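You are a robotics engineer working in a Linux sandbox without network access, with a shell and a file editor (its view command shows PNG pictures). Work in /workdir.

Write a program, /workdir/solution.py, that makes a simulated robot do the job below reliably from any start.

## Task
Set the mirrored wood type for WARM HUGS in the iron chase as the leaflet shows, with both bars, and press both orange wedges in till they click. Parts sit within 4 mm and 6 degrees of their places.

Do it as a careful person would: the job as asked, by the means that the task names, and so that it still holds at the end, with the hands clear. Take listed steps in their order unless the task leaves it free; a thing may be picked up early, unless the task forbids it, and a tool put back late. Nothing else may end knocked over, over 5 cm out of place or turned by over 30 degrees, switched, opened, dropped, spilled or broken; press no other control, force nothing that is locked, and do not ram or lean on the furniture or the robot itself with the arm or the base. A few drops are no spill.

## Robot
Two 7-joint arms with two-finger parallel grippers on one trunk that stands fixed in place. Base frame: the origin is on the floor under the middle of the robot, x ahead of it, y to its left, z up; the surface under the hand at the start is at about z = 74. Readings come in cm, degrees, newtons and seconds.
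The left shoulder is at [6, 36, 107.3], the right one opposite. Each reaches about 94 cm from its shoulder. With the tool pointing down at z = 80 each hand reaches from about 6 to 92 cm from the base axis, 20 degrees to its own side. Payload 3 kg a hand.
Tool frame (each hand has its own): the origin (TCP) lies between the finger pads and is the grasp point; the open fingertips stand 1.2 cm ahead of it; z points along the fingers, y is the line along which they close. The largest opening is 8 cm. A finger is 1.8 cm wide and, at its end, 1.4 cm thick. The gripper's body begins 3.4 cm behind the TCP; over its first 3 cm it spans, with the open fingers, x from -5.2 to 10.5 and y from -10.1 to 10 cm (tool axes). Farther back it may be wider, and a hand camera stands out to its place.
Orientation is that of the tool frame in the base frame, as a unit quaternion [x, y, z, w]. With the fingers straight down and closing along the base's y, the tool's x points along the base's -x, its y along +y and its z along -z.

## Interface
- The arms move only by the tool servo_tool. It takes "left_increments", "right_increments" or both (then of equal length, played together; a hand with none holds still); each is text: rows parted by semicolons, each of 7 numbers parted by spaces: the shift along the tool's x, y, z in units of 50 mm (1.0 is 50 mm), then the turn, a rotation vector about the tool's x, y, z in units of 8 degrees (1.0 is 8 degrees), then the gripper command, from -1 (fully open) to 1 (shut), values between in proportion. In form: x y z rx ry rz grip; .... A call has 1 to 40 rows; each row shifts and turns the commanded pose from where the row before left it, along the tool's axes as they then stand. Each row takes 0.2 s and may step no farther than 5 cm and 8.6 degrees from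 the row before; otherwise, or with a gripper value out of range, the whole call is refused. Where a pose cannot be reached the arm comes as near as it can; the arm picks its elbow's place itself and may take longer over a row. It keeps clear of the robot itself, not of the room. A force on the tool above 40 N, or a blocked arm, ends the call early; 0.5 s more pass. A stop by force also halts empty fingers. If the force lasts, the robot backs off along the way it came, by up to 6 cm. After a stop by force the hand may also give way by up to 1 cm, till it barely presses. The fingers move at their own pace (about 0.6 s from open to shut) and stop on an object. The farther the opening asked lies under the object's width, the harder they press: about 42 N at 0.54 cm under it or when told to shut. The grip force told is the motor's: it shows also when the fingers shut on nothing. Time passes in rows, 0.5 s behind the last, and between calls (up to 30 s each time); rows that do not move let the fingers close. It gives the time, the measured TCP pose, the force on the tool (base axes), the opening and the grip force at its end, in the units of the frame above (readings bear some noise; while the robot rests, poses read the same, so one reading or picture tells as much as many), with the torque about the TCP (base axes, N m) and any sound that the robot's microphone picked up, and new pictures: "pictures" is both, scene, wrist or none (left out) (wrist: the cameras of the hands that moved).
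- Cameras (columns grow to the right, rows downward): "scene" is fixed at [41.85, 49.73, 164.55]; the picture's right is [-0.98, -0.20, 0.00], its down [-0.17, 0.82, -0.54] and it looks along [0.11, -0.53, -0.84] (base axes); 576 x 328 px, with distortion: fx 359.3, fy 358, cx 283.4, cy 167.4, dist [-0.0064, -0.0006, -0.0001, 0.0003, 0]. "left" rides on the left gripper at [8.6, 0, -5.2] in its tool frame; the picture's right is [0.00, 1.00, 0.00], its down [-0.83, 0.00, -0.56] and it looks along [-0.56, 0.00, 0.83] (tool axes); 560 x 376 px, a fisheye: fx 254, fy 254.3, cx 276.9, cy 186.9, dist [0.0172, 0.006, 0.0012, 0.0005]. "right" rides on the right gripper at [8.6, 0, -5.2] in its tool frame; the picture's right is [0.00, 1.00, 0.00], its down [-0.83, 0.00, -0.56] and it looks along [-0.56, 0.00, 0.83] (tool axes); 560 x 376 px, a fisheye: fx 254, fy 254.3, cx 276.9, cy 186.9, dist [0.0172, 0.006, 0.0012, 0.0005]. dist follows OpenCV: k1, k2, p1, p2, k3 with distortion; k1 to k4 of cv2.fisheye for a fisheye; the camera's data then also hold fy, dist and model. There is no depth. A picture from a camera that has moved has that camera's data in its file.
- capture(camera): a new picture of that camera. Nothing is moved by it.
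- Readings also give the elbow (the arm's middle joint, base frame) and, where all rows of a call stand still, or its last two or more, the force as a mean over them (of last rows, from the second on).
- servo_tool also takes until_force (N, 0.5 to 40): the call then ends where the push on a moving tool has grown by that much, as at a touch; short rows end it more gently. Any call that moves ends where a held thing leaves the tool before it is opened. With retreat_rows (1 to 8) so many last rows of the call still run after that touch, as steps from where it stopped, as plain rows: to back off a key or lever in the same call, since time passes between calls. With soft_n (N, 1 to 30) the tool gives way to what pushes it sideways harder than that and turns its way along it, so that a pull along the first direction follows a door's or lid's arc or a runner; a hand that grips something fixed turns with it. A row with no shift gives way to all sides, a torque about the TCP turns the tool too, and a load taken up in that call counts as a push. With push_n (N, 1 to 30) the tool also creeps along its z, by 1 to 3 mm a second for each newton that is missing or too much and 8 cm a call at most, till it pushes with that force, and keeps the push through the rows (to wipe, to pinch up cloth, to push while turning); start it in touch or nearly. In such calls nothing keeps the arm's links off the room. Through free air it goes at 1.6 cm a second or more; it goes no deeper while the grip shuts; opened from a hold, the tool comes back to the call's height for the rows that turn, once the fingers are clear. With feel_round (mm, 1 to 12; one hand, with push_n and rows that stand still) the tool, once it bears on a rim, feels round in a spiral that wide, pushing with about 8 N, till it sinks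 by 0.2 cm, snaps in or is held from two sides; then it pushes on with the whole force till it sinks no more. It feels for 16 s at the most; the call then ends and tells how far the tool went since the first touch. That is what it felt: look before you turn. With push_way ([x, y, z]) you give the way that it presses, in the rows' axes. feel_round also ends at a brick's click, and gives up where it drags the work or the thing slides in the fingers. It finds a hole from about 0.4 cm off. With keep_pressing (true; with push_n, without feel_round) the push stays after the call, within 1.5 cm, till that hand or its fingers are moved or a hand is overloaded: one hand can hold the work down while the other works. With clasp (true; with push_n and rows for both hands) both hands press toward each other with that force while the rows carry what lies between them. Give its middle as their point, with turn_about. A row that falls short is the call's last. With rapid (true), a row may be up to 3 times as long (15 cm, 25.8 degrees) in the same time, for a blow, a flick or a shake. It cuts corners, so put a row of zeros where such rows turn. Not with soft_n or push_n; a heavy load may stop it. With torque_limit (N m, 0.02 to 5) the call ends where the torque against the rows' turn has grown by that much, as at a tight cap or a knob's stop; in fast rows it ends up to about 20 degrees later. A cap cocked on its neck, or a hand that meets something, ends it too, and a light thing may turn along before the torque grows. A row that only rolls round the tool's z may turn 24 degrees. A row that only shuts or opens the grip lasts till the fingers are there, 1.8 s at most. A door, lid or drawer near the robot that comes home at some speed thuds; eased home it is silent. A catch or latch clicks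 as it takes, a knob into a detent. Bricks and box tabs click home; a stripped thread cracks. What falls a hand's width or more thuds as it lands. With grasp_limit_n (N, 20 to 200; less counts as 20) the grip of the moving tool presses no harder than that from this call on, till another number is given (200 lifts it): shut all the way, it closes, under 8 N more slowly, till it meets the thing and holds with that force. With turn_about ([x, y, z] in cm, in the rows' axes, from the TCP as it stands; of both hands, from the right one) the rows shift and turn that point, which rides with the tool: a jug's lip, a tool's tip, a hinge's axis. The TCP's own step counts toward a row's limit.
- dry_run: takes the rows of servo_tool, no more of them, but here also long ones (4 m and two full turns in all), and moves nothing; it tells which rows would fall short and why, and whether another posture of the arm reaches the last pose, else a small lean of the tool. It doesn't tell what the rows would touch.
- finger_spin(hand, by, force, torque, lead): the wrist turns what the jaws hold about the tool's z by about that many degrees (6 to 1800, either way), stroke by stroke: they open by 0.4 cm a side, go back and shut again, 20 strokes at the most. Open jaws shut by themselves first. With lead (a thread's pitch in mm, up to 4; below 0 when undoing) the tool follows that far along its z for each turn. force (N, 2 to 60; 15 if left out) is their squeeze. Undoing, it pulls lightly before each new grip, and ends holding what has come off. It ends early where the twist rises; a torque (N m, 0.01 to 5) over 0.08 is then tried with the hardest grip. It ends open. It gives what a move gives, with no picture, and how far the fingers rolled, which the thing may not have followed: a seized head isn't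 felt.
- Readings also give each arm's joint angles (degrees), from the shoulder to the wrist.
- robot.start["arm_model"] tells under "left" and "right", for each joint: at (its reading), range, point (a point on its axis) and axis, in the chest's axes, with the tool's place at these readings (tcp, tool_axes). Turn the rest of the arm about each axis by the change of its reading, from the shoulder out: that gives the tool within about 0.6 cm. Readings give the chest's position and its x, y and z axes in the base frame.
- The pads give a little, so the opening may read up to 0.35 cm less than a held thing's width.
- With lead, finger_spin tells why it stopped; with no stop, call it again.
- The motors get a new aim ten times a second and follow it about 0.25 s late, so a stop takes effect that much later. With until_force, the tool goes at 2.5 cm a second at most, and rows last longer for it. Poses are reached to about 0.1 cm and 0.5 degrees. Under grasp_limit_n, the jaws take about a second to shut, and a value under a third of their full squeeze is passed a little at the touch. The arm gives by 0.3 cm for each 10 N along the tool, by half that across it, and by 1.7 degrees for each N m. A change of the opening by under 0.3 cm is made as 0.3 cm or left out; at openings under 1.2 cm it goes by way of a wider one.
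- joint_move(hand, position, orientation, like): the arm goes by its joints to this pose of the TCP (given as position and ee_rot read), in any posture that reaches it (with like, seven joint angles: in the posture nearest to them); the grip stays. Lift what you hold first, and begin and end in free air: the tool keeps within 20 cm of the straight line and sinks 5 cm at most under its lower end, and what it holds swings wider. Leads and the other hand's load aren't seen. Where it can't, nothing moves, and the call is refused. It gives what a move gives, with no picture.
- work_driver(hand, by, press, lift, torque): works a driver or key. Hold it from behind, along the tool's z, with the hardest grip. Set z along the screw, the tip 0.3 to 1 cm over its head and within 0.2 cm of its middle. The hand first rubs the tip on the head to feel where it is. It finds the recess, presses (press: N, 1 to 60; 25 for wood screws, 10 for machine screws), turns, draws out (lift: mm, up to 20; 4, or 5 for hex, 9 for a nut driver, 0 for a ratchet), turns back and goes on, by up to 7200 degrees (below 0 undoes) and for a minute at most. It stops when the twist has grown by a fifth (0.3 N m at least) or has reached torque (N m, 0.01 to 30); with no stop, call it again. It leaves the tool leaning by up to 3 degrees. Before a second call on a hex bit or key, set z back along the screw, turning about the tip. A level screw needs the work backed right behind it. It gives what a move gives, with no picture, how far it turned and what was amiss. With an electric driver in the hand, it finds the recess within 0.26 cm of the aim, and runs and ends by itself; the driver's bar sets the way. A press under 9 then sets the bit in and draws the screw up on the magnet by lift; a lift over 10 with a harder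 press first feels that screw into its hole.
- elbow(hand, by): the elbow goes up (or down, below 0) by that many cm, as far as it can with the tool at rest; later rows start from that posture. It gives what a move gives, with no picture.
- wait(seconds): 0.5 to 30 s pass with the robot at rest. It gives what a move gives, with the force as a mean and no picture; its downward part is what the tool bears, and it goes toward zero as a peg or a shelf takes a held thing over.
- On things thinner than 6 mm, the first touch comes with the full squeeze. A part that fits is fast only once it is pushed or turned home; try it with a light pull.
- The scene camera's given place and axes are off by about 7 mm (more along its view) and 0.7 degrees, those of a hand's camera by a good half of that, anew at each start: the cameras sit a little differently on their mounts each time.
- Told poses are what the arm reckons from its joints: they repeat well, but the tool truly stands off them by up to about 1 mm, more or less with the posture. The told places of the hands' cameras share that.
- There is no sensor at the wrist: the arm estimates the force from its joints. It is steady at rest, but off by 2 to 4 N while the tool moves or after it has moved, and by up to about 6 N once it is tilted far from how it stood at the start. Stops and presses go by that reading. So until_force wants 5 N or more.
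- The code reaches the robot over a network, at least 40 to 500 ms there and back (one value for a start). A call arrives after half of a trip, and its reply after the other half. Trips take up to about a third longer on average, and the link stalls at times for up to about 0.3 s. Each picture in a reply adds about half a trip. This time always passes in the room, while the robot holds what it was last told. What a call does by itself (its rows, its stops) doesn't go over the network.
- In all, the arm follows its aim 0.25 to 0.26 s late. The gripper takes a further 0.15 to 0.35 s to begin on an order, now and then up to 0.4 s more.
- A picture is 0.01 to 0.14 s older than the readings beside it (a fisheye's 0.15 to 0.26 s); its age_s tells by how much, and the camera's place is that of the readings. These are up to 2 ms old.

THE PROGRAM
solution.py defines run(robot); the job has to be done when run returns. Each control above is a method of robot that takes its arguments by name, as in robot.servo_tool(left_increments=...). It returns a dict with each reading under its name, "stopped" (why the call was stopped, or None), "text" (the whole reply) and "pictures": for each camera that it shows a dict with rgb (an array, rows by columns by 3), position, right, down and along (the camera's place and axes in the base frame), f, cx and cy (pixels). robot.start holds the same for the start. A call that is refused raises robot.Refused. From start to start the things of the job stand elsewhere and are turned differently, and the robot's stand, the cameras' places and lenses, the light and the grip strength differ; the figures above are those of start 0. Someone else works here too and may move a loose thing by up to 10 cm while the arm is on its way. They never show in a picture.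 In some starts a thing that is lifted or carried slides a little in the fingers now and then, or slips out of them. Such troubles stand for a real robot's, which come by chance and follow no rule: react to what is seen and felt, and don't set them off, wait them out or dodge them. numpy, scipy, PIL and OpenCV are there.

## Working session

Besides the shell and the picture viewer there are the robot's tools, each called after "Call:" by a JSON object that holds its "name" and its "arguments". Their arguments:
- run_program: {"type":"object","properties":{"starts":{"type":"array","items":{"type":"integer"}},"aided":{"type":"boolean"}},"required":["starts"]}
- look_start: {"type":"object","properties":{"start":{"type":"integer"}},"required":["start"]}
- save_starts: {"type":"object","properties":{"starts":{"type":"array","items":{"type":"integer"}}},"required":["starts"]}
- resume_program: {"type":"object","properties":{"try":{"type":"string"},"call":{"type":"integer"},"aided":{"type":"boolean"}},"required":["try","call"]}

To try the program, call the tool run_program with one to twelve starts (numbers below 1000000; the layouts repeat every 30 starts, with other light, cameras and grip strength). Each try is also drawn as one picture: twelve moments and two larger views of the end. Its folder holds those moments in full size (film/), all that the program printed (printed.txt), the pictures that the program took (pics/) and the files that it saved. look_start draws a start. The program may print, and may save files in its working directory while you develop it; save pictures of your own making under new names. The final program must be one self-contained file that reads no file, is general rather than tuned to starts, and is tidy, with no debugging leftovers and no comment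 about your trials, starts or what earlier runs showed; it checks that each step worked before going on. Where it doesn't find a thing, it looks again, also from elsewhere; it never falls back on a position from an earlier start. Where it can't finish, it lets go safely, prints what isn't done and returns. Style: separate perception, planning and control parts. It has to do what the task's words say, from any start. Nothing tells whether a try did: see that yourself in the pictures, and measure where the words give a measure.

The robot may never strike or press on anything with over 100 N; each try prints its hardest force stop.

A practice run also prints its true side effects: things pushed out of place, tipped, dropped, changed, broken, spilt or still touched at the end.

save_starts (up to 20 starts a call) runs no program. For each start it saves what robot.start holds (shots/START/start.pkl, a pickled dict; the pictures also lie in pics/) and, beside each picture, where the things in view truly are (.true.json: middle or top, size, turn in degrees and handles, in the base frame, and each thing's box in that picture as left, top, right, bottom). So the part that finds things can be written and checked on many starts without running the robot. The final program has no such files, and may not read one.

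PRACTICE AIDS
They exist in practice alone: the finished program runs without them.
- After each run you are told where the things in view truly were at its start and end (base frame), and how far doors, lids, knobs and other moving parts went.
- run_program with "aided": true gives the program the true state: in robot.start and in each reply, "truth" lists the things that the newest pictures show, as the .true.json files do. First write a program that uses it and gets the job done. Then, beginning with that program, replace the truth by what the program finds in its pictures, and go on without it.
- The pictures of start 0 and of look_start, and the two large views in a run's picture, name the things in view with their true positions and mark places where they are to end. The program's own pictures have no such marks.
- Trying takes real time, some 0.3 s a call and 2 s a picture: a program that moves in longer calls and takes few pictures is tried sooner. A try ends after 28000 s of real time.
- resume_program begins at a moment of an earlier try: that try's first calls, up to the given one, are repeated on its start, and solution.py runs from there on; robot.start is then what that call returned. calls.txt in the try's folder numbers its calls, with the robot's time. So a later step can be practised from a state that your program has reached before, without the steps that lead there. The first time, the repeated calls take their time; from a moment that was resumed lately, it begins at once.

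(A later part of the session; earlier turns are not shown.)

```bash
cd /workdir && cat src/60_job.py
```

```text
# =============================================================================
# The job
# =============================================================================

TRIES_PER_PART = 14
TRIES_PER_PART = 18 if DRILL['on'] else TRIES_PER_PART  #dbg
HARDEST_PRESS = 33
MOST_WINDING = 45


class Job:
    def __init__(self, robot):
        self.sounds = []
        self.arms = {reach.side: Arm(robot, reach, self.sounds) for reach in REACHES}
        self.bench = self.arm = self.held = None

    # --- Getting about ---

    def use(self, reach):
        """Makes this the working arm; the other one gets out of the way."""
        if self.arm and self.arm.reach is not reach:
            self.park()
        self.arm = self.arms[reach.side]
        return self.arm

    def route(self, arm, goal):
        return plan_route(self.bench, arm.reach, arm.aim, goal, max(arm.asked, arm.opening), arm.load)

    def travel(self, goal, arm=None):
        arm = arm or self.arm
        way = self.route(arm, goal)
        if not way:
            raise Setback("there is no clear way")
        arm.move(*way, step=3.0 if arm.load else 4.5)

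    def reachable(self, reach, goal, *onward):
        arm = self.use(reach)
        way = self.route(arm, goal)
        return bool(way) and arm.can_follow([*way, *onward])

    def park(self, arm=None):
        """Goes up and back from the leaflet before it swings aside."""
        arm = arm or self.arm
        x, y, z = arm.aim.p
        self.travel(Pose((min(x, self.bench.board.pose.p[0] + 5), y, max(z, self.bench.height + 16)), arm.aim.R), arm)
        if not arm.swing_to_park():
            self.travel(arm.reach.park, arm)

    def look_from(self, reach, pose):
        arm = self.use(reach)
        arm.asked = WIDEST
        if arm.winding > MOST_WINDING:
            self.park()
        self.travel(pose)
        return arm.look()

    # --- Learning the bench ---

    def first_look(self):
        """Finds the board, the chase and the leaflet from high up."""
        views = []
        for places in (((40, 22, 98), (60, 22, 103)), ((36, 16, 106), (54, 16, 108)), ((48, 34, 104),)):
            for arm in self.arms.values():
                arm.move(arm.reach.park)
            for arm in self.arms.values():
                for x, y, z in places:
                    arm.move(Pose((x, y * arm.reach.sign, z), upright(0)))
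                    views.append(arm.look())
                arm.move(arm.reach.park)
            self.bench = find_bench(views, TABLE_HEIGHT)
            if self.bench:
                return views
        raise Setback("the board, the chase or the leaflet is not to be seen")

    def calibrate(self, reach, touch):
        """Learns how the camera sits from views of the chase, whose height is felt."""
        bench = self.bench
        views = [self.look_from(reach, pose) for pose in plan_calibration(bench, reach)]
        if touch:
            bench.chase, _ = calibrate(views, bench.chase, 0.3)
            spot = Pose(bench.chase @ vec(0, 2 * reach.sign, TIP), upright(-90 * reach.sign))
            self.arm.asked = 3.0
            self.travel(spot.shifted(1.5 * Z))
            if not self.arm.feel(spot.shifted(-1.5 * Z), step=0.15, force=6):
                raise Setback("the chase's bed is not to be felt")
            bench.chase = bench.chase.at_height(self.arm.pose.p[2] - TIP - 0.05)
            self.arm.move(spot.shifted(5 * Z))
        chase, support = calibrate(views, bench.chase, 0.01)
        note("calibrated", reach.side, chase.p, support, self.arm.camera.mount.p, turn_vector(self.arm.camera.mount.R))  #dbg
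        if support < 0.4:
            self.arm.camera.mount = Pose()
            raise Setback("the views of the chase do not agree")
        bench.chase = chase

    def learn_bench(self):
        views = self.first_look()
        nearer = sorted(REACHES, key=lambda reach: np.linalg.norm(self.bench.chase.p - reach.shoulder))
        for reach in nearer:
            self.calibrate(reach, touch=reach is nearer[0])
        surveys = sorted(plan_surveys(self.bench), key=lambda survey: survey[0] is nearer[0])
        views += [self.look_from(*survey) for survey in surveys]
        chase = self.bench.chase
        self.bench = find_bench(views, chase.p[2] - BED - BOARD) or self.bench
        self.bench.chase = chase
        for view in views:
            self.bench.notice(view)
        log_bench(self)  #dbg

    def prepare(self):
        """Starts over if the views do not fit together, as when the chase is moved between them."""
        for _ in range(2):
            try:
                return self.learn_bench()
            except Setback as setback:
                print(f"bench: {setback}")
                self.finish()
        self.learn_bench()

    def search(self, name, near, again):
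        for look in plan_search(self.bench, name, near, again):
            if self.reachable(*look):
                self.bench.notice(self.look_from(*look))
            if self.bench.sighting(name):
                return
        raise Setback(f"the {name} is not to be seen")

    def find_chase_again(self):
        """When it is not where it was thought to be: looks from higher up."""
        bench, known = self.bench, self.bench.chase
        self.travel(Pose(known @ vec(-6, 0, 20), upright(0)))
        view = self.arm.look()
        for guess in (find_chase([view], bench.board) or known, known):
            bench.chase = guess
            if bench.track_chase(view):
                log_chase(bench, known)  #dbg
                return
        raise Setback("the chase is not to be seen")

    def locate(self, name, again):
        """The part's pose as a close view shows it; after a setback, a view from another side."""
        bench, shape = self.bench, SHAPES[name]
        near = bench.chase.p
        for _ in range(4):
            if not bench.sighting(name):
                self.search(name, near, again)
            pose = bench.sighting(name).guesses[shape][0][1]
            near, pick = pose.p, next(plan_picks(bench, name, pose), None)
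            looks = (look for look in plan_looks(bench, shape, pose, pick) if self.reachable(*look))
            choices = list(itertools.islice(looks, 1 + again % 4))
            if not choices:
                raise Setback(f"there is no close view of the {name}")
            earlier = bench.sightings[:]
            view = self.look_from(*choices[-1])
            bench.notice(view, sought=name)
            found = bench.sighting(name)
            log_sighting(name, found)  #dbg
            if found and found not in earlier:
                score, pose = found.guesses[shape][0]
                if found.detail > CLOSE + (0 if np.linalg.norm(pose.p - near) < 1.5 else 2):
                    return self.look_again(found, view, pick) if bench.may_lean(shape, score, pose) else pose
            else:
                again += 1
        raise Setback(f"the {name} is not to be made out")

    def look_again(self, sighting, view, pick):
        """The part's pose as this view and one from another side show it."""
        shape = SHAPES[sighting.name]
        score, pose = sighting.guesses[shape][0]
        looks = (look for look in plan_looks(self.bench, shape, pose, pick, view) if self.reachable(*look))
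        views = [view] + [self.look_from(*look) for look in itertools.islice(looks, 1)]
        _, pose = triangulate(views, self.bench, shape, pose)
        note("TWO", sighting.name, _, pose.p, versus(sighting.name, pose))  #dbg
        sighting.shape, sighting.pose = shape, pose
        sighting.guesses[shape].insert(0, (score, pose))
        return pose

    # --- Handling a part ---

    def take(self, name, pick):
        arm = self.use(pick.reach)
        arm.asked = pick.opening
        self.travel(pick.tool.shifted(2.2 * Z))
        if arm.feel(pick.tool, step=0.4) > 0.25:
            raise Setback(f"the fingers met something at the {name}")
        if not arm.clasp(pick.width, 1.5 if pick.purpose == "move" else 0.2):
            raise Setback(f"the fingers missed the {name}")
        self.bench.forget(name)
        self.hold(name, arm.pose.inverse() @ pick.tool @ pick.held)
        arm.move(arm.aim.at_height(self.bench.height + CARRY_HEIGHT), step=1.5)

    def hold(self, name, held):
        self.bench.in_hand, self.held = name, held
        self.arm.load = SHAPES[name].solids_at(held)

    def let_go(self, spare, lying):
        """Opens the fingers and lifts the hand off the part, which is expected to lie so."""
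        arm, name = self.arm, self.bench.in_hand
        self.bench.in_hand = None
        self.bench.expect(name, lying)
        arm.release(spare)
        arm.move(arm.aim.shifted(1.5 * Z), arm.aim.at_height(max(arm.aim.p[2] + 2, lying.p[2] + 5.5)), step=1.0)

    def check_hold(self, view):
        """Measures how the part sits between the fingers; false if that is not to be made out."""
        name = self.bench.in_hand
        score, held = measure_held(view, SHAPES[name], self.held)
        log_hold(self, name, score, held)  #dbg
        made_out = score > LEAST_SCORE[SHAPES[name].kind] - 0.05
        if made_out:
            self.hold(name, held)
            view.load = SHAPES[name].solids_at(view.tool @ held)
        return made_out

    def put_down(self, purpose="move"):
        """Leaves the held part on a free spot of the board."""
        arm, name = self.arm, self.bench.in_hand
        self.check_hold(arm.look())
        stops = itertools.chain.from_iterable(
            itertools.islice(plan_stopovers(self.bench, arm.reach, name, self.held, arm.aim, purpose, fussy), 8)
            for fussy in (True, False))
        goal, lying = next((stop for stop in stops if self.reachable(arm.reach, stop[0])), (None, None))
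        if goal is None:
            raise Setback(f"there is no room for the {name}")
        self.travel(goal.shifted(2.5 * Z))
        arm.feel(goal.shifted(-0.05 * Z), step=0.25, force=6)
        self.let_go(0.8, lying)

    def drag(self, name, pose):
        """Presses lightly on a part that cannot be taken and pulls it out."""
        drags = itertools.islice(plan_drags(self.bench, name, pose), 8)
        reach, tool, shift = next((drag for drag in drags if self.reachable(*drag[:2])), (None,) * 3)
        if reach is None:
            raise Setback(f"there is no way to take the {name}")
        note("DRAG", name, reach.side, tool.p, shift)  #dbg
        arm = self.use(reach)
        arm.asked = 0.0
        self.travel(tool.shifted(1.5 * Z))
        if not arm.feel(tool.shifted(-0.7 * Z), step=0.15, force=6):
            raise Setback(f"the fingers missed the {name}")
        arm.push(arm.aim.shifted(-0.2 * Z), step=0.1)
        arm.push(arm.aim.shifted(shift), step=0.2)
        self.bench.expect(name, pose.shifted(shift))
        arm.move(arm.aim.shifted(4 * Z), step=1.0)

    def roll_over(self):
        """A bar that lies on its side is passed to the other hand, which holds it upright."""
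        giver, name = self.arm, self.bench.in_hand
        taker = next(arm for arm in self.arms.values() if arm is not giver)
        self.travel(plan_handover(self.bench, giver.reach, taker.reach, self.held)[0])
        self.check_hold(giver.look())
        _, taking, held = plan_handover(self.bench, giver.reach, taker.reach, self.held)
        ready = taking @ Pose((2, 0, -5))
        try:
            taker.asked = BAR[1] + 2.4
            taker.move(ready.shifted(15 * taker.reach.sign * Y), ready)
            taker.move(taking @ Pose((0, 0, -2.5)), step=1.5)
            if taker.feel(taking, step=0.4) > 0.25 or not taker.clasp(BAR[1], 0.25):
                raise Setback(f"the other hand missed the {name}")
            giver.release(2.0)
            self.arm, giver, taker = taker, taker, giver
            self.hold(name, held)
        finally:
            taker.release(2.0)
            clear = taker.aim @ Pose((0, 0, -5))
            taker.move(clear, clear.shifted(15 * taker.reach.sign * Y), step=3.0)
            self.park(taker)
        self.travel(Pose(giver.aim.p - 5 * Z, upright(-90 * giver.reach.sign)))
        self.put_down()

    def set_in_chase(self):
        arm, bench, name = self.arm, self.bench, self.bench.in_hand
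        for _ in range(3):
            above = next(plan_settings(bench, arm.reach, name, self.held))[0][1]
            square = bench.chase.R @ PLACES[name].R @ setting_axes(arm.reach, name).T
            self.travel(Pose(above.p, square).at_height(bench.height + CARRY_HEIGHT))
            drill(self, name)  #dbg
            view = arm.look()
            if not self.check_hold(view) or not sits_well(arm.reach, name, self.held):
                raise Setback(f"the {name} sits badly in the fingers")
            if bench.track_chase(view) and any(map(self.bring_home, plan_settings(bench, arm.reach, name, self.held))):
                pose = arm.pose @ self.held
                self.let_go(0.5, pose)
                return self.slide_home(name, pose) if name in BARS else self.check_setting(name)
            self.find_chase_again()
        self.put_down()
        self.inspect()
        raise Setback(f"the {name} does not go in")

    def bring_home(self, legs):
        """False if the part lands on something on its way down; it is then lifted off again."""
        arm, above = self.arm, legs[0][1]
        arm.move(above, step=1.0)
        for kind, goal in legs[1:]:
            if kind == "push":
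                arm.push(goal, step=0.1)
            elif arm.feel(goal, step=0.25) > 0.3:
                arm.move(arm.aim.at_height(above.p[2]), step=0.5)
                return False
        if legs[-1][0] == "push":
            arm.push(Pose(arm.pose.p - self.bench.chase.R @ vec(0.05, 0.06, 0), arm.aim.R), step=0.1)
        return True

    def slide_home(self, name, pose):
        arm, clear = self.arm, self.bench.chase.p[2] + 5
        arm.asked = 0.0
        for start, stop in plan_strokes(self.bench, arm.reach, name, pose):
            arm.move(start.at_height(arm.aim.p[2]), start.at_height(clear - 0.5), step=3.0)
            if arm.feel(start, step=0.4) > 0.25:
                raise Setback(f"the fingers met something beside the {name}")
            arm.push(stop, step=0.1)
            away = stop.shifted(0.5 * unit(start.p - stop.p))
            arm.move(away, away.at_height(clear), step=0.5)
        self.check_setting(name)

    def check_setting(self, name):
        """Looks whether the part just let go lies at its place."""
        arm, bench, shape = self.arm, self.bench, SHAPES[name]
        place = bench.chase @ PLACES[name]
        arm.asked = WIDEST
        arm.move(Pose(place.p + 9 * Z + X, upright(0)) if name in BARS else arm.aim.at_height(place.p[2] + 6.5))
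        view = arm.look()
        bench.track_chase(view)
        score, pose = measure(view, bench, shape, bench.chase @ PLACES[name])
        log_setting(bench, name, score, pose)  #dbg
        if score < LEAST_SCORE[shape.kind] + 0.1 or not bench.seat(name, pose):
            raise Setback(f"the {name} is not at its place yet")

    def advance(self, name, again):
        """Takes the part one step on: into the chase, or to where and how it can be set from."""
        pose = self.locate(name, again)
        if self.bench.seat(name, pose):
            return None
        if self.bench.needs_sliding(name, pose) and again % 4 < 3:
            return self.slide_home(name, pose)
        for pick in itertools.islice(plan_picks(self.bench, name, pose), 12):
            home = self.bench.chase @ PLACES[name] @ pick.held.inverse()
            onward = [pose.shifted(5 * Z) for pose in (pick.tool, home)] + [home] if pick.purpose == "set" else []
            if self.reachable(pick.reach, pick.tool, *onward):
                break
        else:
            return self.drag(name, pose)
        note("PICK", name, pick.reach.side, pick.purpose, pick.tool.p, lean_and_yaw(pick.tool.R), pick.cost)  #dbg
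        if pick.purpose == "move":
            self.bench.awkward.append((name, pose))
        self.take(name, pick)
        if pick.purpose == "set":
            self.set_in_chase()
        elif pick.purpose == "roll":
            self.roll_over()
        else:
            self.put_down(pick.purpose)

    def recover(self):
        """Gets the hand empty and clear."""
        arm, bench, name = self.arm, self.bench, self.bench.in_hand
        if name and arm.opening > arm.asked + 0.3:
            arm.held_width = arm.opening
            try:
                return self.put_down()
            except Setback:
                if arm.opening > arm.asked + 0.3:
                    arm.held_width = None
                    arm.feel(arm.aim.at_height(bench.height + TIP + 0.3), step=0.4, force=6)
        if bench.in_hand:
            pose = arm.pose @ self.held
            self.let_go(1.0, SHAPES[name].resting(pose.p, SHAPES[name].levelled(pose.R), bench.ground(pose.p)))
        else:
            arm.release(0.6)
            arm.move(arm.aim.at_height(max(arm.aim.p[2], bench.height + TRAVEL_HEIGHT)), step=1.5)

    def set_parts(self, names, tries):
        """Sets the parts in this order."""
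        setbacks = 0
        while name := next((name for name in names if name not in self.bench.form), None):
            tries[name] += 1
            if tries[name] > TRIES_PER_PART:
                raise Setback(f"the {name} could not be set")
            try:
                self.advance(name, setbacks)
                setbacks = 0
            except Setback as setback:
                print(f"{name}: {setback}")
                note("SETBACK", name, setback)  #dbg
                setbacks += 1
                self.recover()

    def inspect(self):
        """Looks over the type from above; a block that is not at its place counts as loose again."""
        bench = self.bench
        reach = min(REACHES, key=lambda reach: np.linalg.norm(bench.chase.p - reach.shoulder))
        view = self.look_from(reach, Pose(bench.chase @ vec(3, 0, 12), upright(0)))
        bench.track_chase(view)
        for name in [name for name in bench.form if name in BLOCKS]:
            expected = bench.chase @ bench.form.pop(name)
            score, pose = measure(view, bench, SHAPES[name], expected)
            log_setting(bench, name, score, pose)  #dbg
            if score < LEAST_SCORE[SHAPES[name].kind] or not bench.seat(name, pose):
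                bench.expect(name, pose)

    def press(self, name):
        """Presses the wedge with the shut fingers, a little harder each time; true if it clicks."""
        bench = self.bench
        head = Pose(bench.chase @ (bench.form[name].p + (WEDGE.size[2] / 2 + TIP) * Z - 0.1 * X),
                    bench.chase.R @ upright(0))
        arm = self.use(min(REACHES, key=lambda reach: reach.strain(head) + 2 * (reach is not self.arm.reach)))
        arm.asked = 0.0
        self.travel(head.shifted(1.5 * Z))
        arm.move(head.shifted(0.4 * Z), step=0.5)
        rest, heard = arm.force[2], self.sounds.count("snap")
        while (self.sounds.count("snap") == heard and arm.force[2] - rest < HARDEST_PRESS
               and arm.aim.p[2] > head.p[2] - 1.6):
            arm.push(arm.aim.shifted(-0.08 * Z), step=0.1)
        note("PRESSED", name, arm.force, arm.pose.p - head.p, self.sounds)  #dbg
        arm.push(head.shifted(0.3 * Z), step=0.04)
        arm.move(head.shifted(4 * Z), step=1.0)
        return self.sounds.count("snap") > heard

    def clicked(self):
        return self.sounds.count("snap") - self.sounds.count("pop")

    def complete(self, names, tries):
        while not all(name in self.bench.form for name in names):
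            self.set_parts(names, tries)
            self.inspect()

    def work(self):
        self.prepare()
        tries = dict.fromkeys(PLACES, 0)
        self.complete(list(PLACES)[:-len(WEDGES)], tries)
        for _ in range(3):
            self.complete(list(PLACES), tries)
            silent = [name for name in WEDGES if self.clicked() < len(WEDGES) and not self.press(name)]
            if self.clicked() >= len(WEDGES):
                break
            for name in silent:
                self.bench.expect(name, self.bench.chase @ self.bench.form[name])
        self.inspect()

    def undone(self):
        form = self.bench.form if self.bench else {}
        jobs = [f"the {name} is not set" for name in PLACES if name not in form]
        return jobs + ["the wedges have not both clicked"] * (self.clicked() < len(WEDGES))

    def finish(self):
        if self.bench and self.arm:
            self.recover()
            self.park()


def run(robot):
    job = Job(robot)
    for step in (job.work, job.finish):
        try:
            step()
        except (Setback, robot.Refused) as trouble:
            print("Stopped:", trouble)
    print("Not done: " + "; ".join(job.undone()) if job.undone() else "The form is set and locked.")
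```

```bash
cd /workdir && cat src/22_shapes.py src/33_bench.py; ls runs | tail -20
```

```text
def edge_samples(a, b, first, second, step=0.25, margin=0.15):
    """Rows of point, direction and the two faces' normals along the edge from a to b."""
    a, b = np.asarray(a, float), np.asarray(b, float)
    length = np.linalg.norm(b - a)
    count = max(1, int(round((length - 2 * margin) / step)) + 1)
    along = np.linspace(margin, length - margin, count) if count > 1 else vec(length / 2)
    way = (b - a) / length
    return np.hstack([a + along[:, None] * way, np.tile(np.r_[way, first, second], (count, 1))])


def solid_edges(vertices):
    planes = np.unique(ConvexHull(vertices).equations.round(6) + 0.0, axis=0)
    touching = np.abs(vertices @ planes[:, :3].T + planes[:, 3]) < 1e-4
    rows = []
    for i, j in itertools.combinations(range(len(planes)), 2):
        ends = vertices[touching[:, i] & touching[:, j]]
        if len(ends) == 2:
            rows.append(edge_samples(*ends, planes[i, :3], planes[j, :3]))
    return np.vstack(rows)


def outline_edges(loops, height):
    rows = []
    for index, loop in enumerate(loops):
        after = np.roll(loop, -1, axis=0)
        area = np.sum(loop[:, 0] * after[:, 1] - loop[:, 1] * after[:, 0])
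        outward = np.sign(area) * (1 if index == 0 else -1)
        for a, b in zip(loop, after):
            if np.linalg.norm(b - a) > 0.12:
                side = unit(np.cross(np.r_[b - a, 0], Z)) * outward
                rows.append(edge_samples((*a, height), (*b, height), Z, side, 0.2, 0.08))
    return np.vstack(rows)


class Shape:
    """A convex part: its corners, its edges and, on a block, the raised glyph.

    Its twins are the turns that leave it looking the same, its stances the ways it can lie.
    """

    def __init__(self, kind, colour, vertices, twins, stances, glyph=None, bare_spot=None):
        self.kind, self.colour, self.vertices, self.bare_spot = kind, colour, vertices, bare_spot
        self.twins, self.stances = [np.eye(3), *twins], [np.eye(3), *stances]
        self.size = np.ptp(vertices, axis=0)
        self.edges = solid_edges(vertices)
        self.solids = [Box(Pose(), self.size)]
        self.loops = []
        if glyph:
            self.loops = [np.array([pair.split(",") for pair in loop.split()], float) / 100
                          for loop in glyph.split("/")]
            self.outline = outline_edges(self.loops, BODY / 2 + RELIEF)
            limits = zip(self.loops[0].min(0), self.loops[0].max(0))
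            self.solids.append(span(*limits, (BODY / 2, BODY / 2 + RELIEF)))

    def solids_at(self, pose):
        return [box.moved(pose) for box in self.solids]

    def resting(self, place, R, ground):
        """The pose with these axes whose lowest corner touches the ground."""
        return Pose((place[0], place[1], ground - (self.vertices @ R.T)[:, 2].min()), R)

    def levelled(self, R):
        """The orientation nearest to R in which the part lies on a level surface."""
        lying = [turn(Z, heading((R @ twin.T @ stance.T)[:, 0])) @ stance @ twin
                 for stance in self.stances for twin in self.twins]
        return min(lying, key=lambda other: misturn(other, R))

    def twin_near(self, pose, R):
        """The same placement, described with the axes that are nearest to R."""
        return Pose(pose.p, min((pose.R @ twin for twin in self.twins), key=lambda other: misturn(other, R)))


ABOUT_FACE, UPSIDE_DOWN = turn(Z, 180), turn(X, 180)
FALLEN = [turn(X, 90), turn(X, -90), turn(Y, 90), turn(Y, -90), UPSIDE_DOWN]
BLOCKS = {name: Shape("block", "wood", corners((width, DEPTH, BODY)),
                      [ABOUT_FACE] * (name in BARE_SPOTS), FALLEN, GLYPHS[name], BARE_SPOTS.get(name))
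          for name, width in {**FIRST_ROW, **SECOND_ROW}.items()}
BARS = {name: Shape("bar", colour, corners(BAR), [ABOUT_FACE, UPSIDE_DOWN, turn(Y, 180)], [turn(X, 90)])
        for name, colour in (("reglet", "brown"), ("foot stick", "blue"))}
WEDGE_CORNERS = np.array([(x, side * half, z) for x in (-1.8, 1.8) for side in (-1, 1)
                          for half, z in ((0.7, 1.0), (0.7, -0.1), (0.4, -1.0))])
WEDGE = Shape("wedge", "orange", WEDGE_CORNERS, [ABOUT_FACE], [turn(X, 90), turn(X, 72), turn(Y, 90), UPSIDE_DOWN])
WEDGES = ["left wedge", "right wedge"]
SHAPES = {**BLOCKS, **BARS, **dict.fromkeys(WEDGES, WEDGE)}


def lay_out_form():
    """Each part's place in the chase, in the order of the leaflet's steps."""
    places, upright = {}, turn(Z, -90)
    head = INNER[0]
    for row, bar in ((FIRST_ROW, "reglet"), (SECOND_ROW, "foot stick")):
        left = INNER[1]
        for name, width in row.items():
            places[name] = Pose((head - DEPTH / 2, left - width / 2, BODY / 2), upright)
            left -= width
        places[bar] = Pose((head - DEPTH - BAR[1] / 2, 0, BAR[2] / 2), upright)
        head -= DEPTH + BAR[1]
    for name, y in zip(WEDGES, (np.mean(RIBS[2:]), np.mean(RIBS[:2]))):
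        places[name] = Pose(((head - INNER[0]) / 2, y, WEDGE.size[2] / 2), upright)
    return places


def chase_model():
    """The solids of the chase and the upper edges of its rails."""
    (ix, iy), (ox, oy) = INNER, OUTER
    solids = [span((-ox, ox), (-oy, oy), (-BED, 0))]
    solids += [span((-ix, 0.6 - ix), (y - 0.25, y + 0.25), (0, RAIL)) for y in RIBS]
    edges = []
    for s in (-1, 1):
        solids += [span((s * ix, s * ox), (-oy, oy), (0, RAIL)),
                   span((-ox, ox), (s * iy, s * oy), (0, RAIL))]
        for x, y, out in ((ox, oy, s), (ix, iy, -s)):
            edges += [edge_samples((s * x, -y, RAIL), (s * x, y, RAIL), Z, out * X, 0.4),
                      edge_samples((-x, s * y, RAIL), (x, s * y, RAIL), Z, out * Y, 0.4)]
    return solids, np.vstack(edges)


PLACES = lay_out_form()
CHASE_SOLIDS, CHASE_EDGES = chase_model()

PALM = span((-2.3, 2.3), (-10.2, 10.2), (-11, -3.4))
HAND_BODY = [PALM,
             span((2.3, 9.4), (-2.5, 2.5), (-11, -4.8)),
             span((9.4, 11.2), (-2.5, 2.5), (-11, -6.0)),
             span((-5.3, -2.3), (-5, 5), (-11, -4.5)),
             span((-7, 7), (-7, 7), (-30, -11))]
TIP, FINGER_WIDTH, FINGER_THICKNESS = 1.2, 1.8, 1.4


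def finger_solids(opening):
    half = opening / 2
    return [box for s in (-1, 1) for box in (
        span((-FINGER_WIDTH / 2, FINGER_WIDTH / 2), (s * half, s * (half + FINGER_THICKNESS + 0.05)), (-0.6, TIP)),
        span((-1.2, 1.2), (s * (half + 0.3), s * (half + 2.9)), (-3.4, -0.6)))]


def hand_solids(tool, opening):
    return [box.moved(tool) for box in finger_solids(opening) + HAND_BODY]


# --- What is known of the bench ----------------------------------------------

CHASE_SUPPORT = 0.55

# How far a part may be off its place: to the foot, sideways, in height, and in degrees.
SEATED = {"block": (0.5, 0.7, 0.25, 7), "bar": (0.35, 0.35, 0.25, 2.5), "wedge": (0.27, 0.3, 0.6, 7)}
NEARLY_SEATED = {"block": (4, 4, 0.25, 25), "bar": (4, 3.5, 1, 12), "wedge": (0, 0, 0, 0)}


class Bench:
    """The fixtures, the parts that are set (in the chase's axes) and the loose ones."""

    def __init__(self, table, board, chase, leaflet):
        self.table, self.board, self.chase, self.leaflet = table, board, chase, leaflet
        self.form, self.sightings, self.in_hand = {}, [], None
        self.awkward = []

    @property
    def height(self):
        return top_of(self.table)

    def leaflet_floor(self):
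        """The part of the table that the leaflet stands on."""
        foot = self.leaflet.pose @ (self.leaflet.size * (-0.5, 0, 0.5))
        side = LEAFLET_SIZE[0] / 2 + 1
        frame = Pose(foot, turn(Z, heading(self.leaflet.pose.R[:, 1]) - 90))
        return span((-0.5, 25), (-side, side), (0, 1)).moved(frame)

    def floor_screen(self):
        """Covers the wooden floor that shows past the table's front edge."""
        return Box(self.table.pose @ Pose(-self.table.size[0] * X), self.table.size)

    def chase_solids(self):
        return [box.moved(self.chase) for box in CHASE_SOLIDS]

    def form_solids(self, without=None):
        return [box for name, pose in self.form.items() if name != without
                for box in SHAPES[name].solids_at(self.chase @ pose)]

    def hiding(self):
        """What can stand between a camera and a part in the chase."""
        return self.form_solids() + self.chase_solids()[1:]

    def lookalikes(self, colour, view):
        """The floor and the set parts that could be taken for this colour; from afar, inked type looks orange."""
        alike = ["blue"] if colour == "blue" else ["brown", "orange", "wood"]
        if colour == "orange" and view.detail(self.chase.p) > CLOSE - 1:
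            alike.remove("wood")
        return [self.floor_screen()] + [box.grown(0.1) for name, pose in self.form.items() if SHAPES[name].colour in alike
                                        for box in SHAPES[name].solids_at(self.chase @ pose)]

    def form_faces(self):
        """Thin plates on the parts that are set."""
        return [Box(self.chase @ pose @ Pose((SHAPES[name].size[2] + RELIEF) / 2 * Z), (*SHAPES[name].size[:2], RELIEF))
                for name, pose in self.form.items()]

    def things(self, without=None):
        """All that stands on the table, with margins for how well it is known."""
        boxes = [self.leaflet.grown(1.0), *self.chase_solids(), *self.form_solids(without)]
        for sighting in self.sightings:
            if without is None or sighting.name != without:
                margin = 0.1 if sighting.detail > CLOSE else 0.5
                boxes += [box.grown((margin, margin, 0.1)) for box in sighting.solids()]
        return boxes

    def obstacles(self, without=None):
        return [self.table, self.board.grown((0.3, 0.3, 0)), *self.things(without)]

    def ground(self, point):
        """The height of the level surface under a point."""
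        levels = (self.board, self.chase_solids()[0])
        return max([self.height] + [top_of(box) for box in levels if box.covers(point, 0.3)])

    def uneven(self, points, radius):
        """Whether something at these points could lean on the chase or the board's edge."""
        at_edge = self.board.covers(points, radius).any() and not self.board.covers(points, -radius).all()
        return at_edge or self.chase_solids()[0].covers(points, radius).any()

    def headroom(self, shape, pose):
        """How far a part is above whatever would bear it."""
        points = pose @ np.vstack([shape.vertices, shape.edges[:, :3]])
        floor = np.full(len(points), self.height)
        for box in (self.board, *self.chase_solids(), *self.form_solids()):
            under = box.covers(points, -0.1) & (points[:, 2] > top_of(box) - 0.7)
            floor = np.where(under, np.maximum(floor, top_of(box)), floor)
        return float((points[:, 2] - floor).min())

    def may_lean(self, shape, score, pose):
        """Whether one view leaves doubt about how a part lies."""
        uneven = self.uneven(np.vstack([pose.p, pose @ shape.vertices]), 0.8)
        return score < 0.72 or uneven and (shape.kind != "block" or score < 0.88)

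    def was_awkward(self, name, pose):
        """Whether the part has lain like this before and had to be moved."""
        return any(other == name and np.linalg.norm(pose.p - before.p) < 5
                   and misturn(SHAPES[name].twin_near(pose, before.R).R, before.R) < 20 for other, before in self.awkward)

    def sighting(self, name):
        return next((s for s in self.sightings if s.name == name), None)

    def forget(self, name):
        self.form.pop(name, None)
        self.sightings = [s for s in self.sightings if s.name != name]

    def expect(self, name, pose):
        """Notes where a part has probably come to lie."""
        self.forget(name)
        self.sightings.append(Sighting({SHAPES[name]: [(0.9, pose)]}))
        self.sightings[-1].name = name

    def offset(self, name, pose):
        """A pose in the chase's axes, its distance from the part's place along them, and its misturn."""
        local = SHAPES[name].twin_near(self.chase.inverse() @ pose, PLACES[name].R)
        return local, np.abs(local.p - PLACES[name].p), misturn(local.R, PLACES[name].R)

    def seat(self, name, pose):
        """Counts the part as set if it lies flat at its place; its neighbours close what gap is left."""
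        local, distance, angle = self.offset(name, pose)
        *slack, play = SEATED[SHAPES[name].kind]
        seated = (distance < slack).all() and angle < play
        if seated:
            self.forget(name)
            self.form[name] = local
        return seated

    def needs_sliding(self, name, pose):
        """Whether the part stands in the chase the right way round, near its place."""
        _, distance, angle = self.offset(name, pose)
        *slack, play = NEARLY_SEATED[SHAPES[name].kind]
        return (distance < slack).all() and angle < play

    def notice(self, view, sought=None):
        """Takes in what a picture shows; the sought part has to be found in it anew."""
        names = [name for name in PLACES if name not in self.form and name != self.in_hand]
        before = {s.name: s.pose.p for s in self.sightings}
        self.sightings = [s for s in self.sightings if not (sought and s.name == sought) and not gone(view, s)]
        standing = {s.name for s in self.sightings if not s.fallen()}
        missing = [BLOCKS[name] for name in names if name in BLOCKS and name not in standing]
        fresh = sight_parts(view, self, list(dict.fromkeys(SHAPES[name] for name in names)), missing)
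        for new in fresh:
            rivals = [old for old in self.sightings if old.overlaps(new)]
            if all(old.worth() < 1.15 * new.worth() for old in rivals if old.name or old in fresh):
                self.sightings = [old for old in self.sightings if old not in rivals] + [new]
        self.hand_out(names, before)

    def hand_out(self, names, before):
        """Gives each name to one sighting; between equals, to the one nearest to where it was."""
        merit = np.zeros((len(names), len(self.sightings)))
        for j, sighting in enumerate(self.sightings):
            sighting.name = None
            for i, name in enumerate(names):
                if SHAPES[name] in sighting.guesses:
                    away = np.linalg.norm(sighting.pose.p - before.get(name, self.chase @ PLACES[name].p))
                    merit[i, j] = (sighting.guesses[SHAPES[name]][0][0] - 0.2 * sighting.fallen()
                                   + 0.02 / (1 + away) + 0.03 * (name == WEDGES[0]))
        for i, j in zip(*linear_sum_assignment(merit, maximize=True)):
            if merit[i, j] > 0:
                self.sightings[j].name = names[i]
        self.sightings = [s for s in self.sightings if s.name or s.shape.kind != "bar"]

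    def track_chase(self, view):
        """Measures the chase anew, as it is loose; false if the picture does not show it there."""
        chase, support = fit_chase(view, self.chase, self.form_solids() + view.load)
        note("chase", chase.p - self.chase.p, heading(chase.R[:, 0]), support)  #dbg
        if support > CHASE_SUPPORT:
            self.chase = chase
        return support > CHASE_SUPPORT


def find_bench(views, height):
    board = find_board(views, height + BOARD)
    chase = board and find_chase(views, board)
    leaflet = board and find_leaflet(sorted(views, key=lambda view: -view.tool.p[2])[:4], board)
    return Bench(find_table(views, board), board, chase, leaflet) if chase and leaflet else None


def gone(view, sighting):
    """Whether the picture plainly shows that a part is no longer where it was seen."""
    middle = sighting.pose.p
    if view.detail(middle) < FAR + 1 or not in_full_view(view, middle, 2.5):
        return False
    points = sighting.pose @ (sighting.shape.vertices * 0.3)
    return read(view.surface(sighting.shape.colour), view.project(points)[None]).mean() < 0.1


027_start116
027_start129
027_start130
027_start132
034_start110
034_start1103
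035_start3000
035_start3001
035_start3002
035_start3003
035_start3004
035_start3005
035_start3006
035_start3007
035_start3008
035_start3011
035_start3013
035_start3020
036_start3020
037_start3020
```

```bash
cd /workdir && cat src/45_debug.py | sed -n 1,85p; ls runs | awk -F_ '{print $1}' | sort | uniq -c | tail -16; grep -h -i "wedge" runs/027_start*/log.txt | grep -i -E "^ *[0-9.]* *(SET|set)" | head -30
```

```text
import pickle, sys, time
LOG = {"n": 0, "clock": 0, "truth": []}
np.set_printoptions(suppress=True, linewidth=250, precision=2)
TRUE_NAMES = {'heart': 'heart block', 'snowflake': 'snowflake block', 'fir': 'fir block', 'reglet': 'brown reglet bar', 'foot stick': 'blue foot stick', 'left wedge': 'orange quoin wedge', 'right wedge': 'orange quoin wedge', **{c: f'letter {c.lower()} block' for c in 'MRAWSGUH'}}
def note(*a):
    def f(v):
        if isinstance(v, (float, np.floating)): return '%.2f' % v
        if isinstance(v, tuple): return '(' + ' '.join(f(x) for x in v) + ')'
        return str(v)
    with open('log.txt', 'a') as o: o.write('%6.1f ' % LOG['clock'] + ' '.join(f(v) for v in a) + '\n')
def log_reply(arm, reply, part, options):
    LOG['clock'] = reply['clock']
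    if reply.get('truth'): LOG['truth'] = reply['truth']
    note('   .', arm.side[0], part[-1].p, arm.pose.p - part[-1].p, '%.1f' % misturn(arm.pose.R, part[-1].R), 'F', arm.force,  'w', arm.opening, 'J', '%d/%d/%d' % tuple(reply[arm.side + '_joint angles'][:3]), 'E', '%d/%d' % tuple(reply[arm.side + '_elbow'][1:]), options.get('until_force', ''), (reply['stopped'] or '')[:110], reply.get('heard') or '', [l[:150] for l in reply['text'].split('\n') if 'short' in l] or '')
def log_view(arm, picture, reply):
    LOG['n'] += 1; m = arm.camera.mount
    pickle.dump((picture, arm.pose.p, arm.pose.R, reply.get('truth'), arm.opening, (m.p, m.R), LOG.get('state') and LOG['state']()), open('v%03d_%s.pkl' % (LOG['n'], arm.side), 'wb'))
    note('view', LOG['n'], arm.side)
def true_of(name, p):
    found = [t for t in LOG['truth'] if t['name'] == TRUE_NAMES[name]]
    return min(found, key=lambda t: np.linalg.norm(p - t['centre'])) if found else None
def versus(name, pose):
    t = true_of(name, pose.p)
    if not t: return ''
    lift = 0.1 if name in BLOCKS else 0
    return 'vs truth %s yaw %.1f tilt %.0f/%d' % (pose.p + lift * Z - t['centre'], wrap(heading(pose.R[:, 0]) - t['yaw'], 360 / min(2, len(SHAPES[name].twins))), angle_between(pose.R[:, 2], Z), t['tilt'])
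def log_bench(job):
    bench = job.bench
    def state():
        box = lambda b: (b.pose.p, b.pose.R, b.size)
        return dict(table=box(bench.table), board=box(bench.board), leaflet=box(bench.leaflet), chase=(bench.chase.p, bench.chase.R), form={n: (p.p, p.R) for n, p in bench.form.items()}, hand=bench.in_hand, held=job.held and (job.held.p, job.held.R),
                    loose=[(s.name, [n for n in SHAPES if SHAPES[n] is s.shape][0], s.pose.p, s.pose.R, s.score, s.detail) for s in bench.sightings])
    LOG['state'] = state
    note('BENCH', bench.board.pose.p, bench.board.size, bench.chase.p, [(s.name, round(float(s.score), 2)) for s in bench.sightings])
def log_sighting(name, s):
    if s is None: return note('SIGHT', name, 'none')
    score, pose = s.guesses[SHAPES[name]][0]
    note('SIGHT', name, score, s.detail, pose.p, heading(pose.R[:, 0]), angle_between(pose.R[:, 2], Z), versus(name, pose), [round(float(g[0]), 2) for gs in s.guesses.values() for g in gs][:5])
def log_hold(job, name, score, held):
    note('HOLD', name, score, held.p - job.held.p, turn_vector(held.R @ job.held.R.T), versus(name, job.arm.pose @ held))
def log_setting(bench, name, score, pose):
    local = SHAPES[name].twin_near(bench.chase.inverse() @ pose, PLACES[name].R)
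    note('SET', name, score, local.p - PLACES[name].p, turn_vector(local.R @ PLACES[name].R.T), versus(name, pose))


DRILL = {'on': DRILL_ON, 'plan': None}
def drill(job, name):
    """Dev only: lets a part fall over the chase to practise the recovery."""
    arm, bench = job.arm, job.bench
    if not DRILL['on'] or DRILL_KINDS == ['cal']: return
    if DRILL_KINDS == ['chase']:
        if name in ('R', 'G', 'H', 'fir', 'foot stick', 'right wedge') and name not in DRILL.setdefault('done', []):
            DRILL['done'].append(name); DRILL['blind'] = True
            bench.chase = bench.chase.shifted(vec(0.9, 0, 0) if name == 'foot stick' else vec(0, 1.0, 0))
            note('DRILL chase', name)
        return
    if DRILL['plan'] is None:
        rng = DRILL['rng'] = np.random.default_rng(int(arm.robot.start['pictures']['left']['rgb'].astype(int).sum()) + DRILL['on'])
        DRILL['plan'] = [rng.choice(list(FIRST_ROW)[1:]), *rng.choice(list(SECOND_ROW), 2, replace=False), rng.choice(WEDGES)] + ['reglet', 'foot stick']
        DRILL['plan'] = [str(n) for n in DRILL['plan'] if DRILL_KINDS is None or SHAPES[str(n)].kind in DRILL_KINDS]
        DRILL['plan'] += [n for n in DRILL['plan'] if n not in BLOCKS]
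    if name not in DRILL['plan']: return
    DRILL['plan'].remove(name); rng = DRILL['rng']
    shift = vec(rng.uniform(-4, 0.3), rng.uniform(-2, 2), 0) * (rng.random() < 0.7)
    arm.move(Pose(arm.aim.p + shift, turn(Y, rng.uniform(-12, 12)) @ turn(Z, rng.uniform(-6, 6) * bool(shift.any())) @ arm.aim.R))
    width, arm.held_width = arm.held_width, None
    arm.grip(width + 0.7); arm.grip(width - 0.8)
    arm.look()
    t = true_of(name, arm.pose.p)
    note('DROP', name, shift, t and (np.round(t['centre'] - bench.chase @ PLACES[name].p, 1), t['yaw'], t['tilt']))
    raise Setback('DRILL')

_calibrate = calibrate
def calibrate(views, chase, doubt):
    chase, support = _calibrate(views, chase, doubt)
    DRILL['cal'] = DRILL.get('cal', 0) + 1
    return chase, (0 if DRILL['on'] and DRILL_KINDS == ['cal'] and DRILL['cal'] == 3 else support)
_track = Bench.track_chase
def _blind_track(self, view):
    if DRILL.pop('blind', False): return True
    return _track(self, view)
Bench.track_chase = _blind_track
def log_chase(bench, known):
    t = [t for t in LOG['truth'] if 'chase' in t['name']]
    note('REFOUND', bench.chase.p - known.p, t and ('vs truth', bench.chase.p - t[0]['centre'], wrap(heading(bench.chase.R[:, 0]) - t[0]['yaw'], 90)))
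      8 016
     12 017
      6 018
      6 019
      6 020
     12 021
     12 022
     12 023
     12 024
      3 025
      3 026
     12 027
      2 034
     12 035
      1 036
      1 037grep: runs/027_start*/log.txt: No such file or directory
```

```bash
cd /workdir && sed -n 520,532p runs/035_start3020/calls.txt | cut -c1-260; cat runs/035_start3004/printed.txt; ls runs/035_start3004; cat dev/sum.py
```

```text
520 910.8 s servo_tool
521 912.8 s servo_tool
522 914.1 s servo_tool
523 915.6 s servo_tool
524 916.6 s servo_tool
525 918.1 s servo_tool
526 920.0 s servo_tool
527 921.3 s servo_tool
528 923.1 s servo_tool
529 924.5 s servo_tool
530 925.4 s servo_tool
531 926.8 s servo_tool
532 927.7 s servo_tool
left wedge: the left wedge sits badly in the fingers
right wedge: the right wedge is not to be seen
The form is set and locked.
calls.txt
film
film.png
pics
printed.txt
solution.py
import glob,re,sys
for f in sorted(glob.glob(f'/workdir/runs/{sys.argv[1]}/log.txt')):
    L=open(f).read().split('\n'); out=[]
    for l in L:
        m=re.match(r'\s*([\d.]+) PICK (.*?) (left|right) (set|move|tip|roll)',l)
        if m: out.append(m[2].replace(' wedge','w').replace('snowflake','snow').replace('foot stick','stick')+{'set':'','move':'~','tip':'^','roll':'@'}[m[4]])
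        if 'SETBACK' in l: out.append('!'+l.split()[0].split('.')[0]+('drop' if 'left the tool' in l or 'slipped' in l else '<'+' '.join(l.split()[-4:])+'>'))
        if re.search('SIGHT .* none',l): out.append('?')
        if ' DROP ' in l: out.append('\n     DROP'+l.split('DROP')[1])
        if 'REFUSED' in l: out.append('REFUSED')
        if " DRAG " in l: out.append("DRAG")
        if " TWO " in l: out.append("2")
        if 'PRESSED' in l: out.append('P%d'%float(re.search(r'\[(.*?)\]',l)[1].split()[2]))
    E=[abs(int(m)) for l in L for m in re.findall(r' E (-?\d+)/',l)]; J=[abs(int(m)) for l in L for m in re.findall(r' J -?\d+/-?\d+/(-?\d+)',l)]
    F=max(sum(float(x)**2 for x in m.split())**.5 for l in L if 'snap' not in l for m in re.findall(r' F \[(.*?)\]',l))
    print(f.split('/')[-2][4:],'E%d J%d F%d'%(max(E),max(J),F),' '.join(out))
```

```bash
cd /workdir && ls runs/035_start3004/pics | grep png | tail -50 | tr '\n' ' '; cat dev/strip.py; grep -c . runs/035_start3004/calls.txt; grep -h " SET .*wedge" runs/02[12]_start*/log.txt | cut -c1-150 | head -50
```

```text
427_right.png 431_right.png 438_right.png 453_right.png 457_left.png 460_left.png 466_left.png 477_left.png 483_left.png 494_left.png 501_left.png 502_left.png 511_left.png 518_left.png 525_left.png 530_right.png 535_left.png 540_right.png 545_left.png 550_right.png 555_left.png 561_right.png 566_left.png 571_right.png 576_left.png 581_right.png 586_left.png 591_right.png 597_left.png 602_right.png 607_left.png 614_right.png 619_left.png 624_right.png 629_left.png 635_right.png 639_right.png 642_right.png 648_right.png 656_right.png 662_right.png 671_right.png 677_right.png 685_right.png 691_right.png 702_right.png 709_right.png 715_right.png 719_left.png 756_left.png import sys,glob
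from PIL import Image,ImageDraw,ImageEnhance
run=sys.argv[1]; ids=sys.argv[2:]
W,H=500,375
S=Image.new('RGB',(3*W,((len(ids)+2)//3)*H))
for i,n in enumerate(ids):
    f=glob.glob(f'runs/{run}/pics/{n}_*.png')[0]
    im=ImageEnhance.Brightness(Image.open(f).convert('RGB').crop((80,40,480,340)).resize((W,H),Image.LANCZOS)).enhance(1.3)
    ImageDraw.Draw(im).text((4,4),f.split('/')[-1],fill='yellow'); S.paste(im,(i%3*W,i//3*H))
S.save('tmp/a.png')
702
 792.0 SET left wedge 0.76 [ 0.03 -0.09  0.01] [0.   0.08 1.03] vs truth [ 0.12  0.03 -0.12] yaw -0.0 tilt 0/0
 884.0 SET right wedge 0.75 [ 0.08 -0.02  0.01] [0.03 0.09 1.87] vs truth [ 0.12 -0.02 -0.13] yaw -0.5 tilt 0/0
 689.0 SET left wedge 0.71 [ 0.05  0.04 -0.02] [-0.05 -0.21  0.87] vs truth [ 0.15  0.09 -0.14] yaw -0.1 tilt 0/0
 766.7 SET right wedge 0.71 [ 0.06 -0.05 -0.01] [-0.02 -0.18  0.89] vs truth [ 0.18  0.03 -0.15] yaw -1.1 tilt 0/0
 773.0 SET left wedge 0.74 [ 0.05 -0.11 -0.  ] [-0.07  0.03  1.18] vs truth [ 0.15 -0.12 -0.01] yaw -0.0 tilt 0/0
 849.5 SET right wedge 0.75 [ 0.06 -0.02  0.05] [ 0.52 -2.33  1.49] vs truth [ 0.17 -0.05  0.01] yaw 0.3 tilt 2/0
 846.0 SET left wedge 0.78 [0.08 0.1  0.04] [ 0.7  -2.65  0.54] vs truth [ 0.22  0.05 -0.06] yaw 0.9 tilt 3/0
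 921.8 SET right wedge 0.76 [0.07 0.13 0.04] [-0.86 -3.76 -1.15] vs truth [ 0.16 -0.07 -0.02] yaw -0.5 tilt 4/0
 691.6 SET left wedge 0.78 [ 0.01 -0.15 -0.01] [-0.05 -0.08 -0.47] vs truth [ 0.1  -0.12 -0.15] yaw -0.6 tilt 0/0
 761.4 SET right wedge 0.80 [0.06 0.13 0.03] [ 0.12 -2.76  0.36] vs truth [ 0.1   0.07 -0.15] yaw 0.4 tilt 3/0
 931.3 SET left wedge 0.79 [-0.1   0.06  0.17] [ 0.42 -1.6   0.67] vs truth [0.04 0.11 0.03] yaw 0.7 tilt 2/0
 993.1 SET right wedge 0.77 [0.05 0.11 0.01] [-0.06 -0.    0.43] vs truth [ 0.09  0.05 -0.11] yaw -0.5 tilt 0/0
 781.5 SET left wedge 0.81 [ 0.06 -0.06 -0.  ] [-0.04 -0.04  0.01] vs truth [ 0.16  0.   -0.14] yaw 0.8 tilt 0/0
 862.1 SET right wedge 0.82 [0.06 0.03 0.07] [-1.13 -2.55 -0.82] vs truth [ 0.15 -0.04 -0.07] yaw -1.2 tilt 3/0
 651.1 SET left wedge 0.77 [0.04 0.05 0.04] [ 0.56 -3.11  0.92] vs truth [ 0.14  0.07 -0.02] yaw 0.1 tilt 3/0
 722.0 SET right wedge 0.75 [ 0.03  0.06 -0.01] [ 0.04 -0.08  1.34] vs truth [ 0.12 -0.05 -0.08] yaw 0.2 tilt 0/0
 768.0 SET left wedge 0.80 [ 0.06 -0.06  0.02] [-0.2  -3.27  0.13] vs truth [ 0.11 -0.01 -0.11] yaw 0.1 tilt 3/0
 852.4 SET right wedge 0.70 [ 0.08 -0.01 -0.  ] [ 0.   -0.07  0.58] vs truth [ 0.16 -0.08 -0.14] yaw 0.3 tilt 0/0
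 711.2 SET left wedge 0.73 [ 0.08 -0.09 -0.02] [ 0.01 -0.24  0.39] vs truth [ 0.16 -0.01 -0.14] yaw 0.5 tilt 0/0
 811.4 SET right wedge 0.72 [ 0.05 -0.02 -0.02] [ 0.04 -0.21 -1.15] vs truth [ 0.14 -0.09 -0.15] yaw -0.0 tilt 0/0
 755.3 SET left wedge 0.77 [ 0.08 -0.03 -0.01] [-0.15 -0.05  1.22] vs truth [ 0.18 -0.01 -0.11] yaw 0.3 tilt 0/0
 816.1 SET right wedge 0.76 [ 0.06 -0.05  0.01] [-0.13 -0.01  0.64] vs truth [ 0.14 -0.12 -0.11] yaw -0.4 tilt 0/0
 713.2 SET left wedge 0.81 [-0.07 -0.08  0.15] [-1.66 -3.03 -1.04] vs truth [ 0.06 -0.03  0.04] yaw -1.2 tilt 3/0
 787.9 SET right wedge 0.72 [-0.02 -0.02 -0.01] [ 0.03 -0.09 -0.28] vs truth [ 0.08 -0.02 -0.11] yaw -0.3 tilt 0/0
 906.9 SET left wedge 0.78 [0.05 0.09 0.05] [ 1.54 -3.72  0.49] vs truth [ 0.12  0.01 -0.11] yaw 1.1 tilt 4/0
 992.5 SET right wedge 0.74 [ 0.03  0.13 -0.01] [-0.04 -0.18  0.35] vs truth [ 0.1   0.06 -0.17] yaw 0.3 tilt 0/0
 787.0 SET left wedge 0.73 [ 0.09 -0.13  0.  ] [ 0.05 -0.03 -1.78] vs truth [ 0.06 -0.11 -0.2 ] yaw 0.3 tilt 0/0
 871.6 SET right wedge 0.74 [ 0.08 -0.06 -0.  ] [ 0.03 -0.04  0.66] vs truth [ 0.03  0.01 -0.16] yaw 0.7 tilt 0/0
1021.6 SET left wedge 0.72 [0.12 0.08 0.04] [ 0.61 -4.14 -1.73] vs truth [ 0.17  0.09 -0.04] yaw 0.4 tilt 4/0
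1195.4 SET right wedge 0.77 [0.06 0.14 0.04] [ 0.37 -4.32  0.07] vs truth [ 0.13  0.09 -0.05] yaw 0.2 tilt 4/0
 703.8 SET left wedge 0.76 [ 0.03 -0.09 -0.02] [-0.1  -0.13 -0.25] vs truth [ 0.18 -0.   -0.12] yaw 0.1 tilt 0/0
 788.1 SET right wedge 0.76 [ 0.01 -0.05 -0.  ] [-0.07 -0.1  -0.12] vs truth [ 0.14 -0.09 -0.13] yaw 0.1 tilt 0/0
 849.5 SET left wedge 0.78 [ 0.06  0.03 -0.01] [-0.02 -0.09 -0.05] vs truth [ 0.14 -0.   -0.13] yaw -0.1 tilt 0/0
 957.5 SET right wedge 0.79 [ 0.07  0.1  -0.  ] [ 0.   -0.05  0.17] vs truth [ 0.14 -0.1  -0.16] yaw 0.0 tilt 0/0
 765.2 SET left wedge 0.81 [ 0.06 -0.14  0.03] [-0.43 -2.19  0.18] vs truth [ 0.11 -0.05 -0.03] yaw -1.0 tilt 2/0
 825.8 SET right wedge 0.78 [ 0.05 -0.04 -0.  ] [ 0.05 -0.01 -0.03] vs truth [ 0.12 -0.09 -0.07] yaw -0.1 tilt 0/0
 721.5 SET left wedge 0.78 [0.07 0.1  0.01] [ 0.04 -3.24  0.54] vs truth [ 0.23  0.12 -0.05] yaw -0.2 tilt 3/0
 808.5 SET right wedge 0.79 [0.05 0.06 0.03] [-0.05 -2.52  0.11] vs truth [ 0.06  0.   -0.03] yaw 0.2 tilt 3/0
 715.1 SET left wedge 0.77 [0.08 0.02 0.01] [-0.28 -2.53 -0.06] vs truth [ 0.21  0.12 -0.07] yaw -0.0 tilt 2/0
 761.3 SET right wedge 0.78 [0.04 0.1  0.01] [ 0.33 -2.62  0.29] vs truth [ 0.13  0.16 -0.11] yaw 0.1 tilt 3/0
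 845.5 SET left wedge 0.80 [0.04 0.01 0.02] [-0.51 -2.83 -0.04] vs truth [ 0.11 -0.05 -0.06] yaw 0.1 tilt 3/0
 926.5 SET right wedge 0.78 [0.05 0.13 0.02] [-0.13 -3.34  0.01] vs truth [ 0.15 -0.02 -0.11] yaw 0.2 tilt 3/0
 711.0 SET left wedge 0.77 [ 0.07 -0.1   0.02] [-0.45 -3.06  0.47] vs truth [ 0.09 -0.02 -0.08] yaw -0.5 tilt 3/0
 811.3 SET right wedge 0.76 [ 0.01 -0.02 -0.  ] [-0.09 -0.12 -0.15] vs truth [ 0.14 -0.02 -0.14] yaw -0.1 tilt 0/0
1021.5 SET left wedge 0.79 [ 0.05 -0.07  0.03] [ 0.73 -2.57 -0.37] vs truth [ 0.15  0.05 -0.02] yaw 0.5 tilt 3/0
1118.9 SET right wedge 0.73 [-0.04  0.   -0.01] [-0.05 -0.16  0.  ] vs truth [ 0.07 -0.1  -0.06] yaw 0.3 tilt 0/0
 713.4 SET left wedge 0.81 [0.05 0.08 0.06] [ 0.86 -2.14  0.45] vs truth [ 0.19  0.06 -0.05] yaw 1.0 tilt 2/0
 822.0 SET right wedge 0.78 [0.02 0.11 0.06] [ 1.09 -2.28  1.17] vs truth [ 0.13  0.05 -0.04] yaw 0.6 tilt 3/0
```

```bash
cd /workdir && python dev/strip.py 035_start3004 494 502 511 518 525 530 629 635 639
```

```text
(no output)
```

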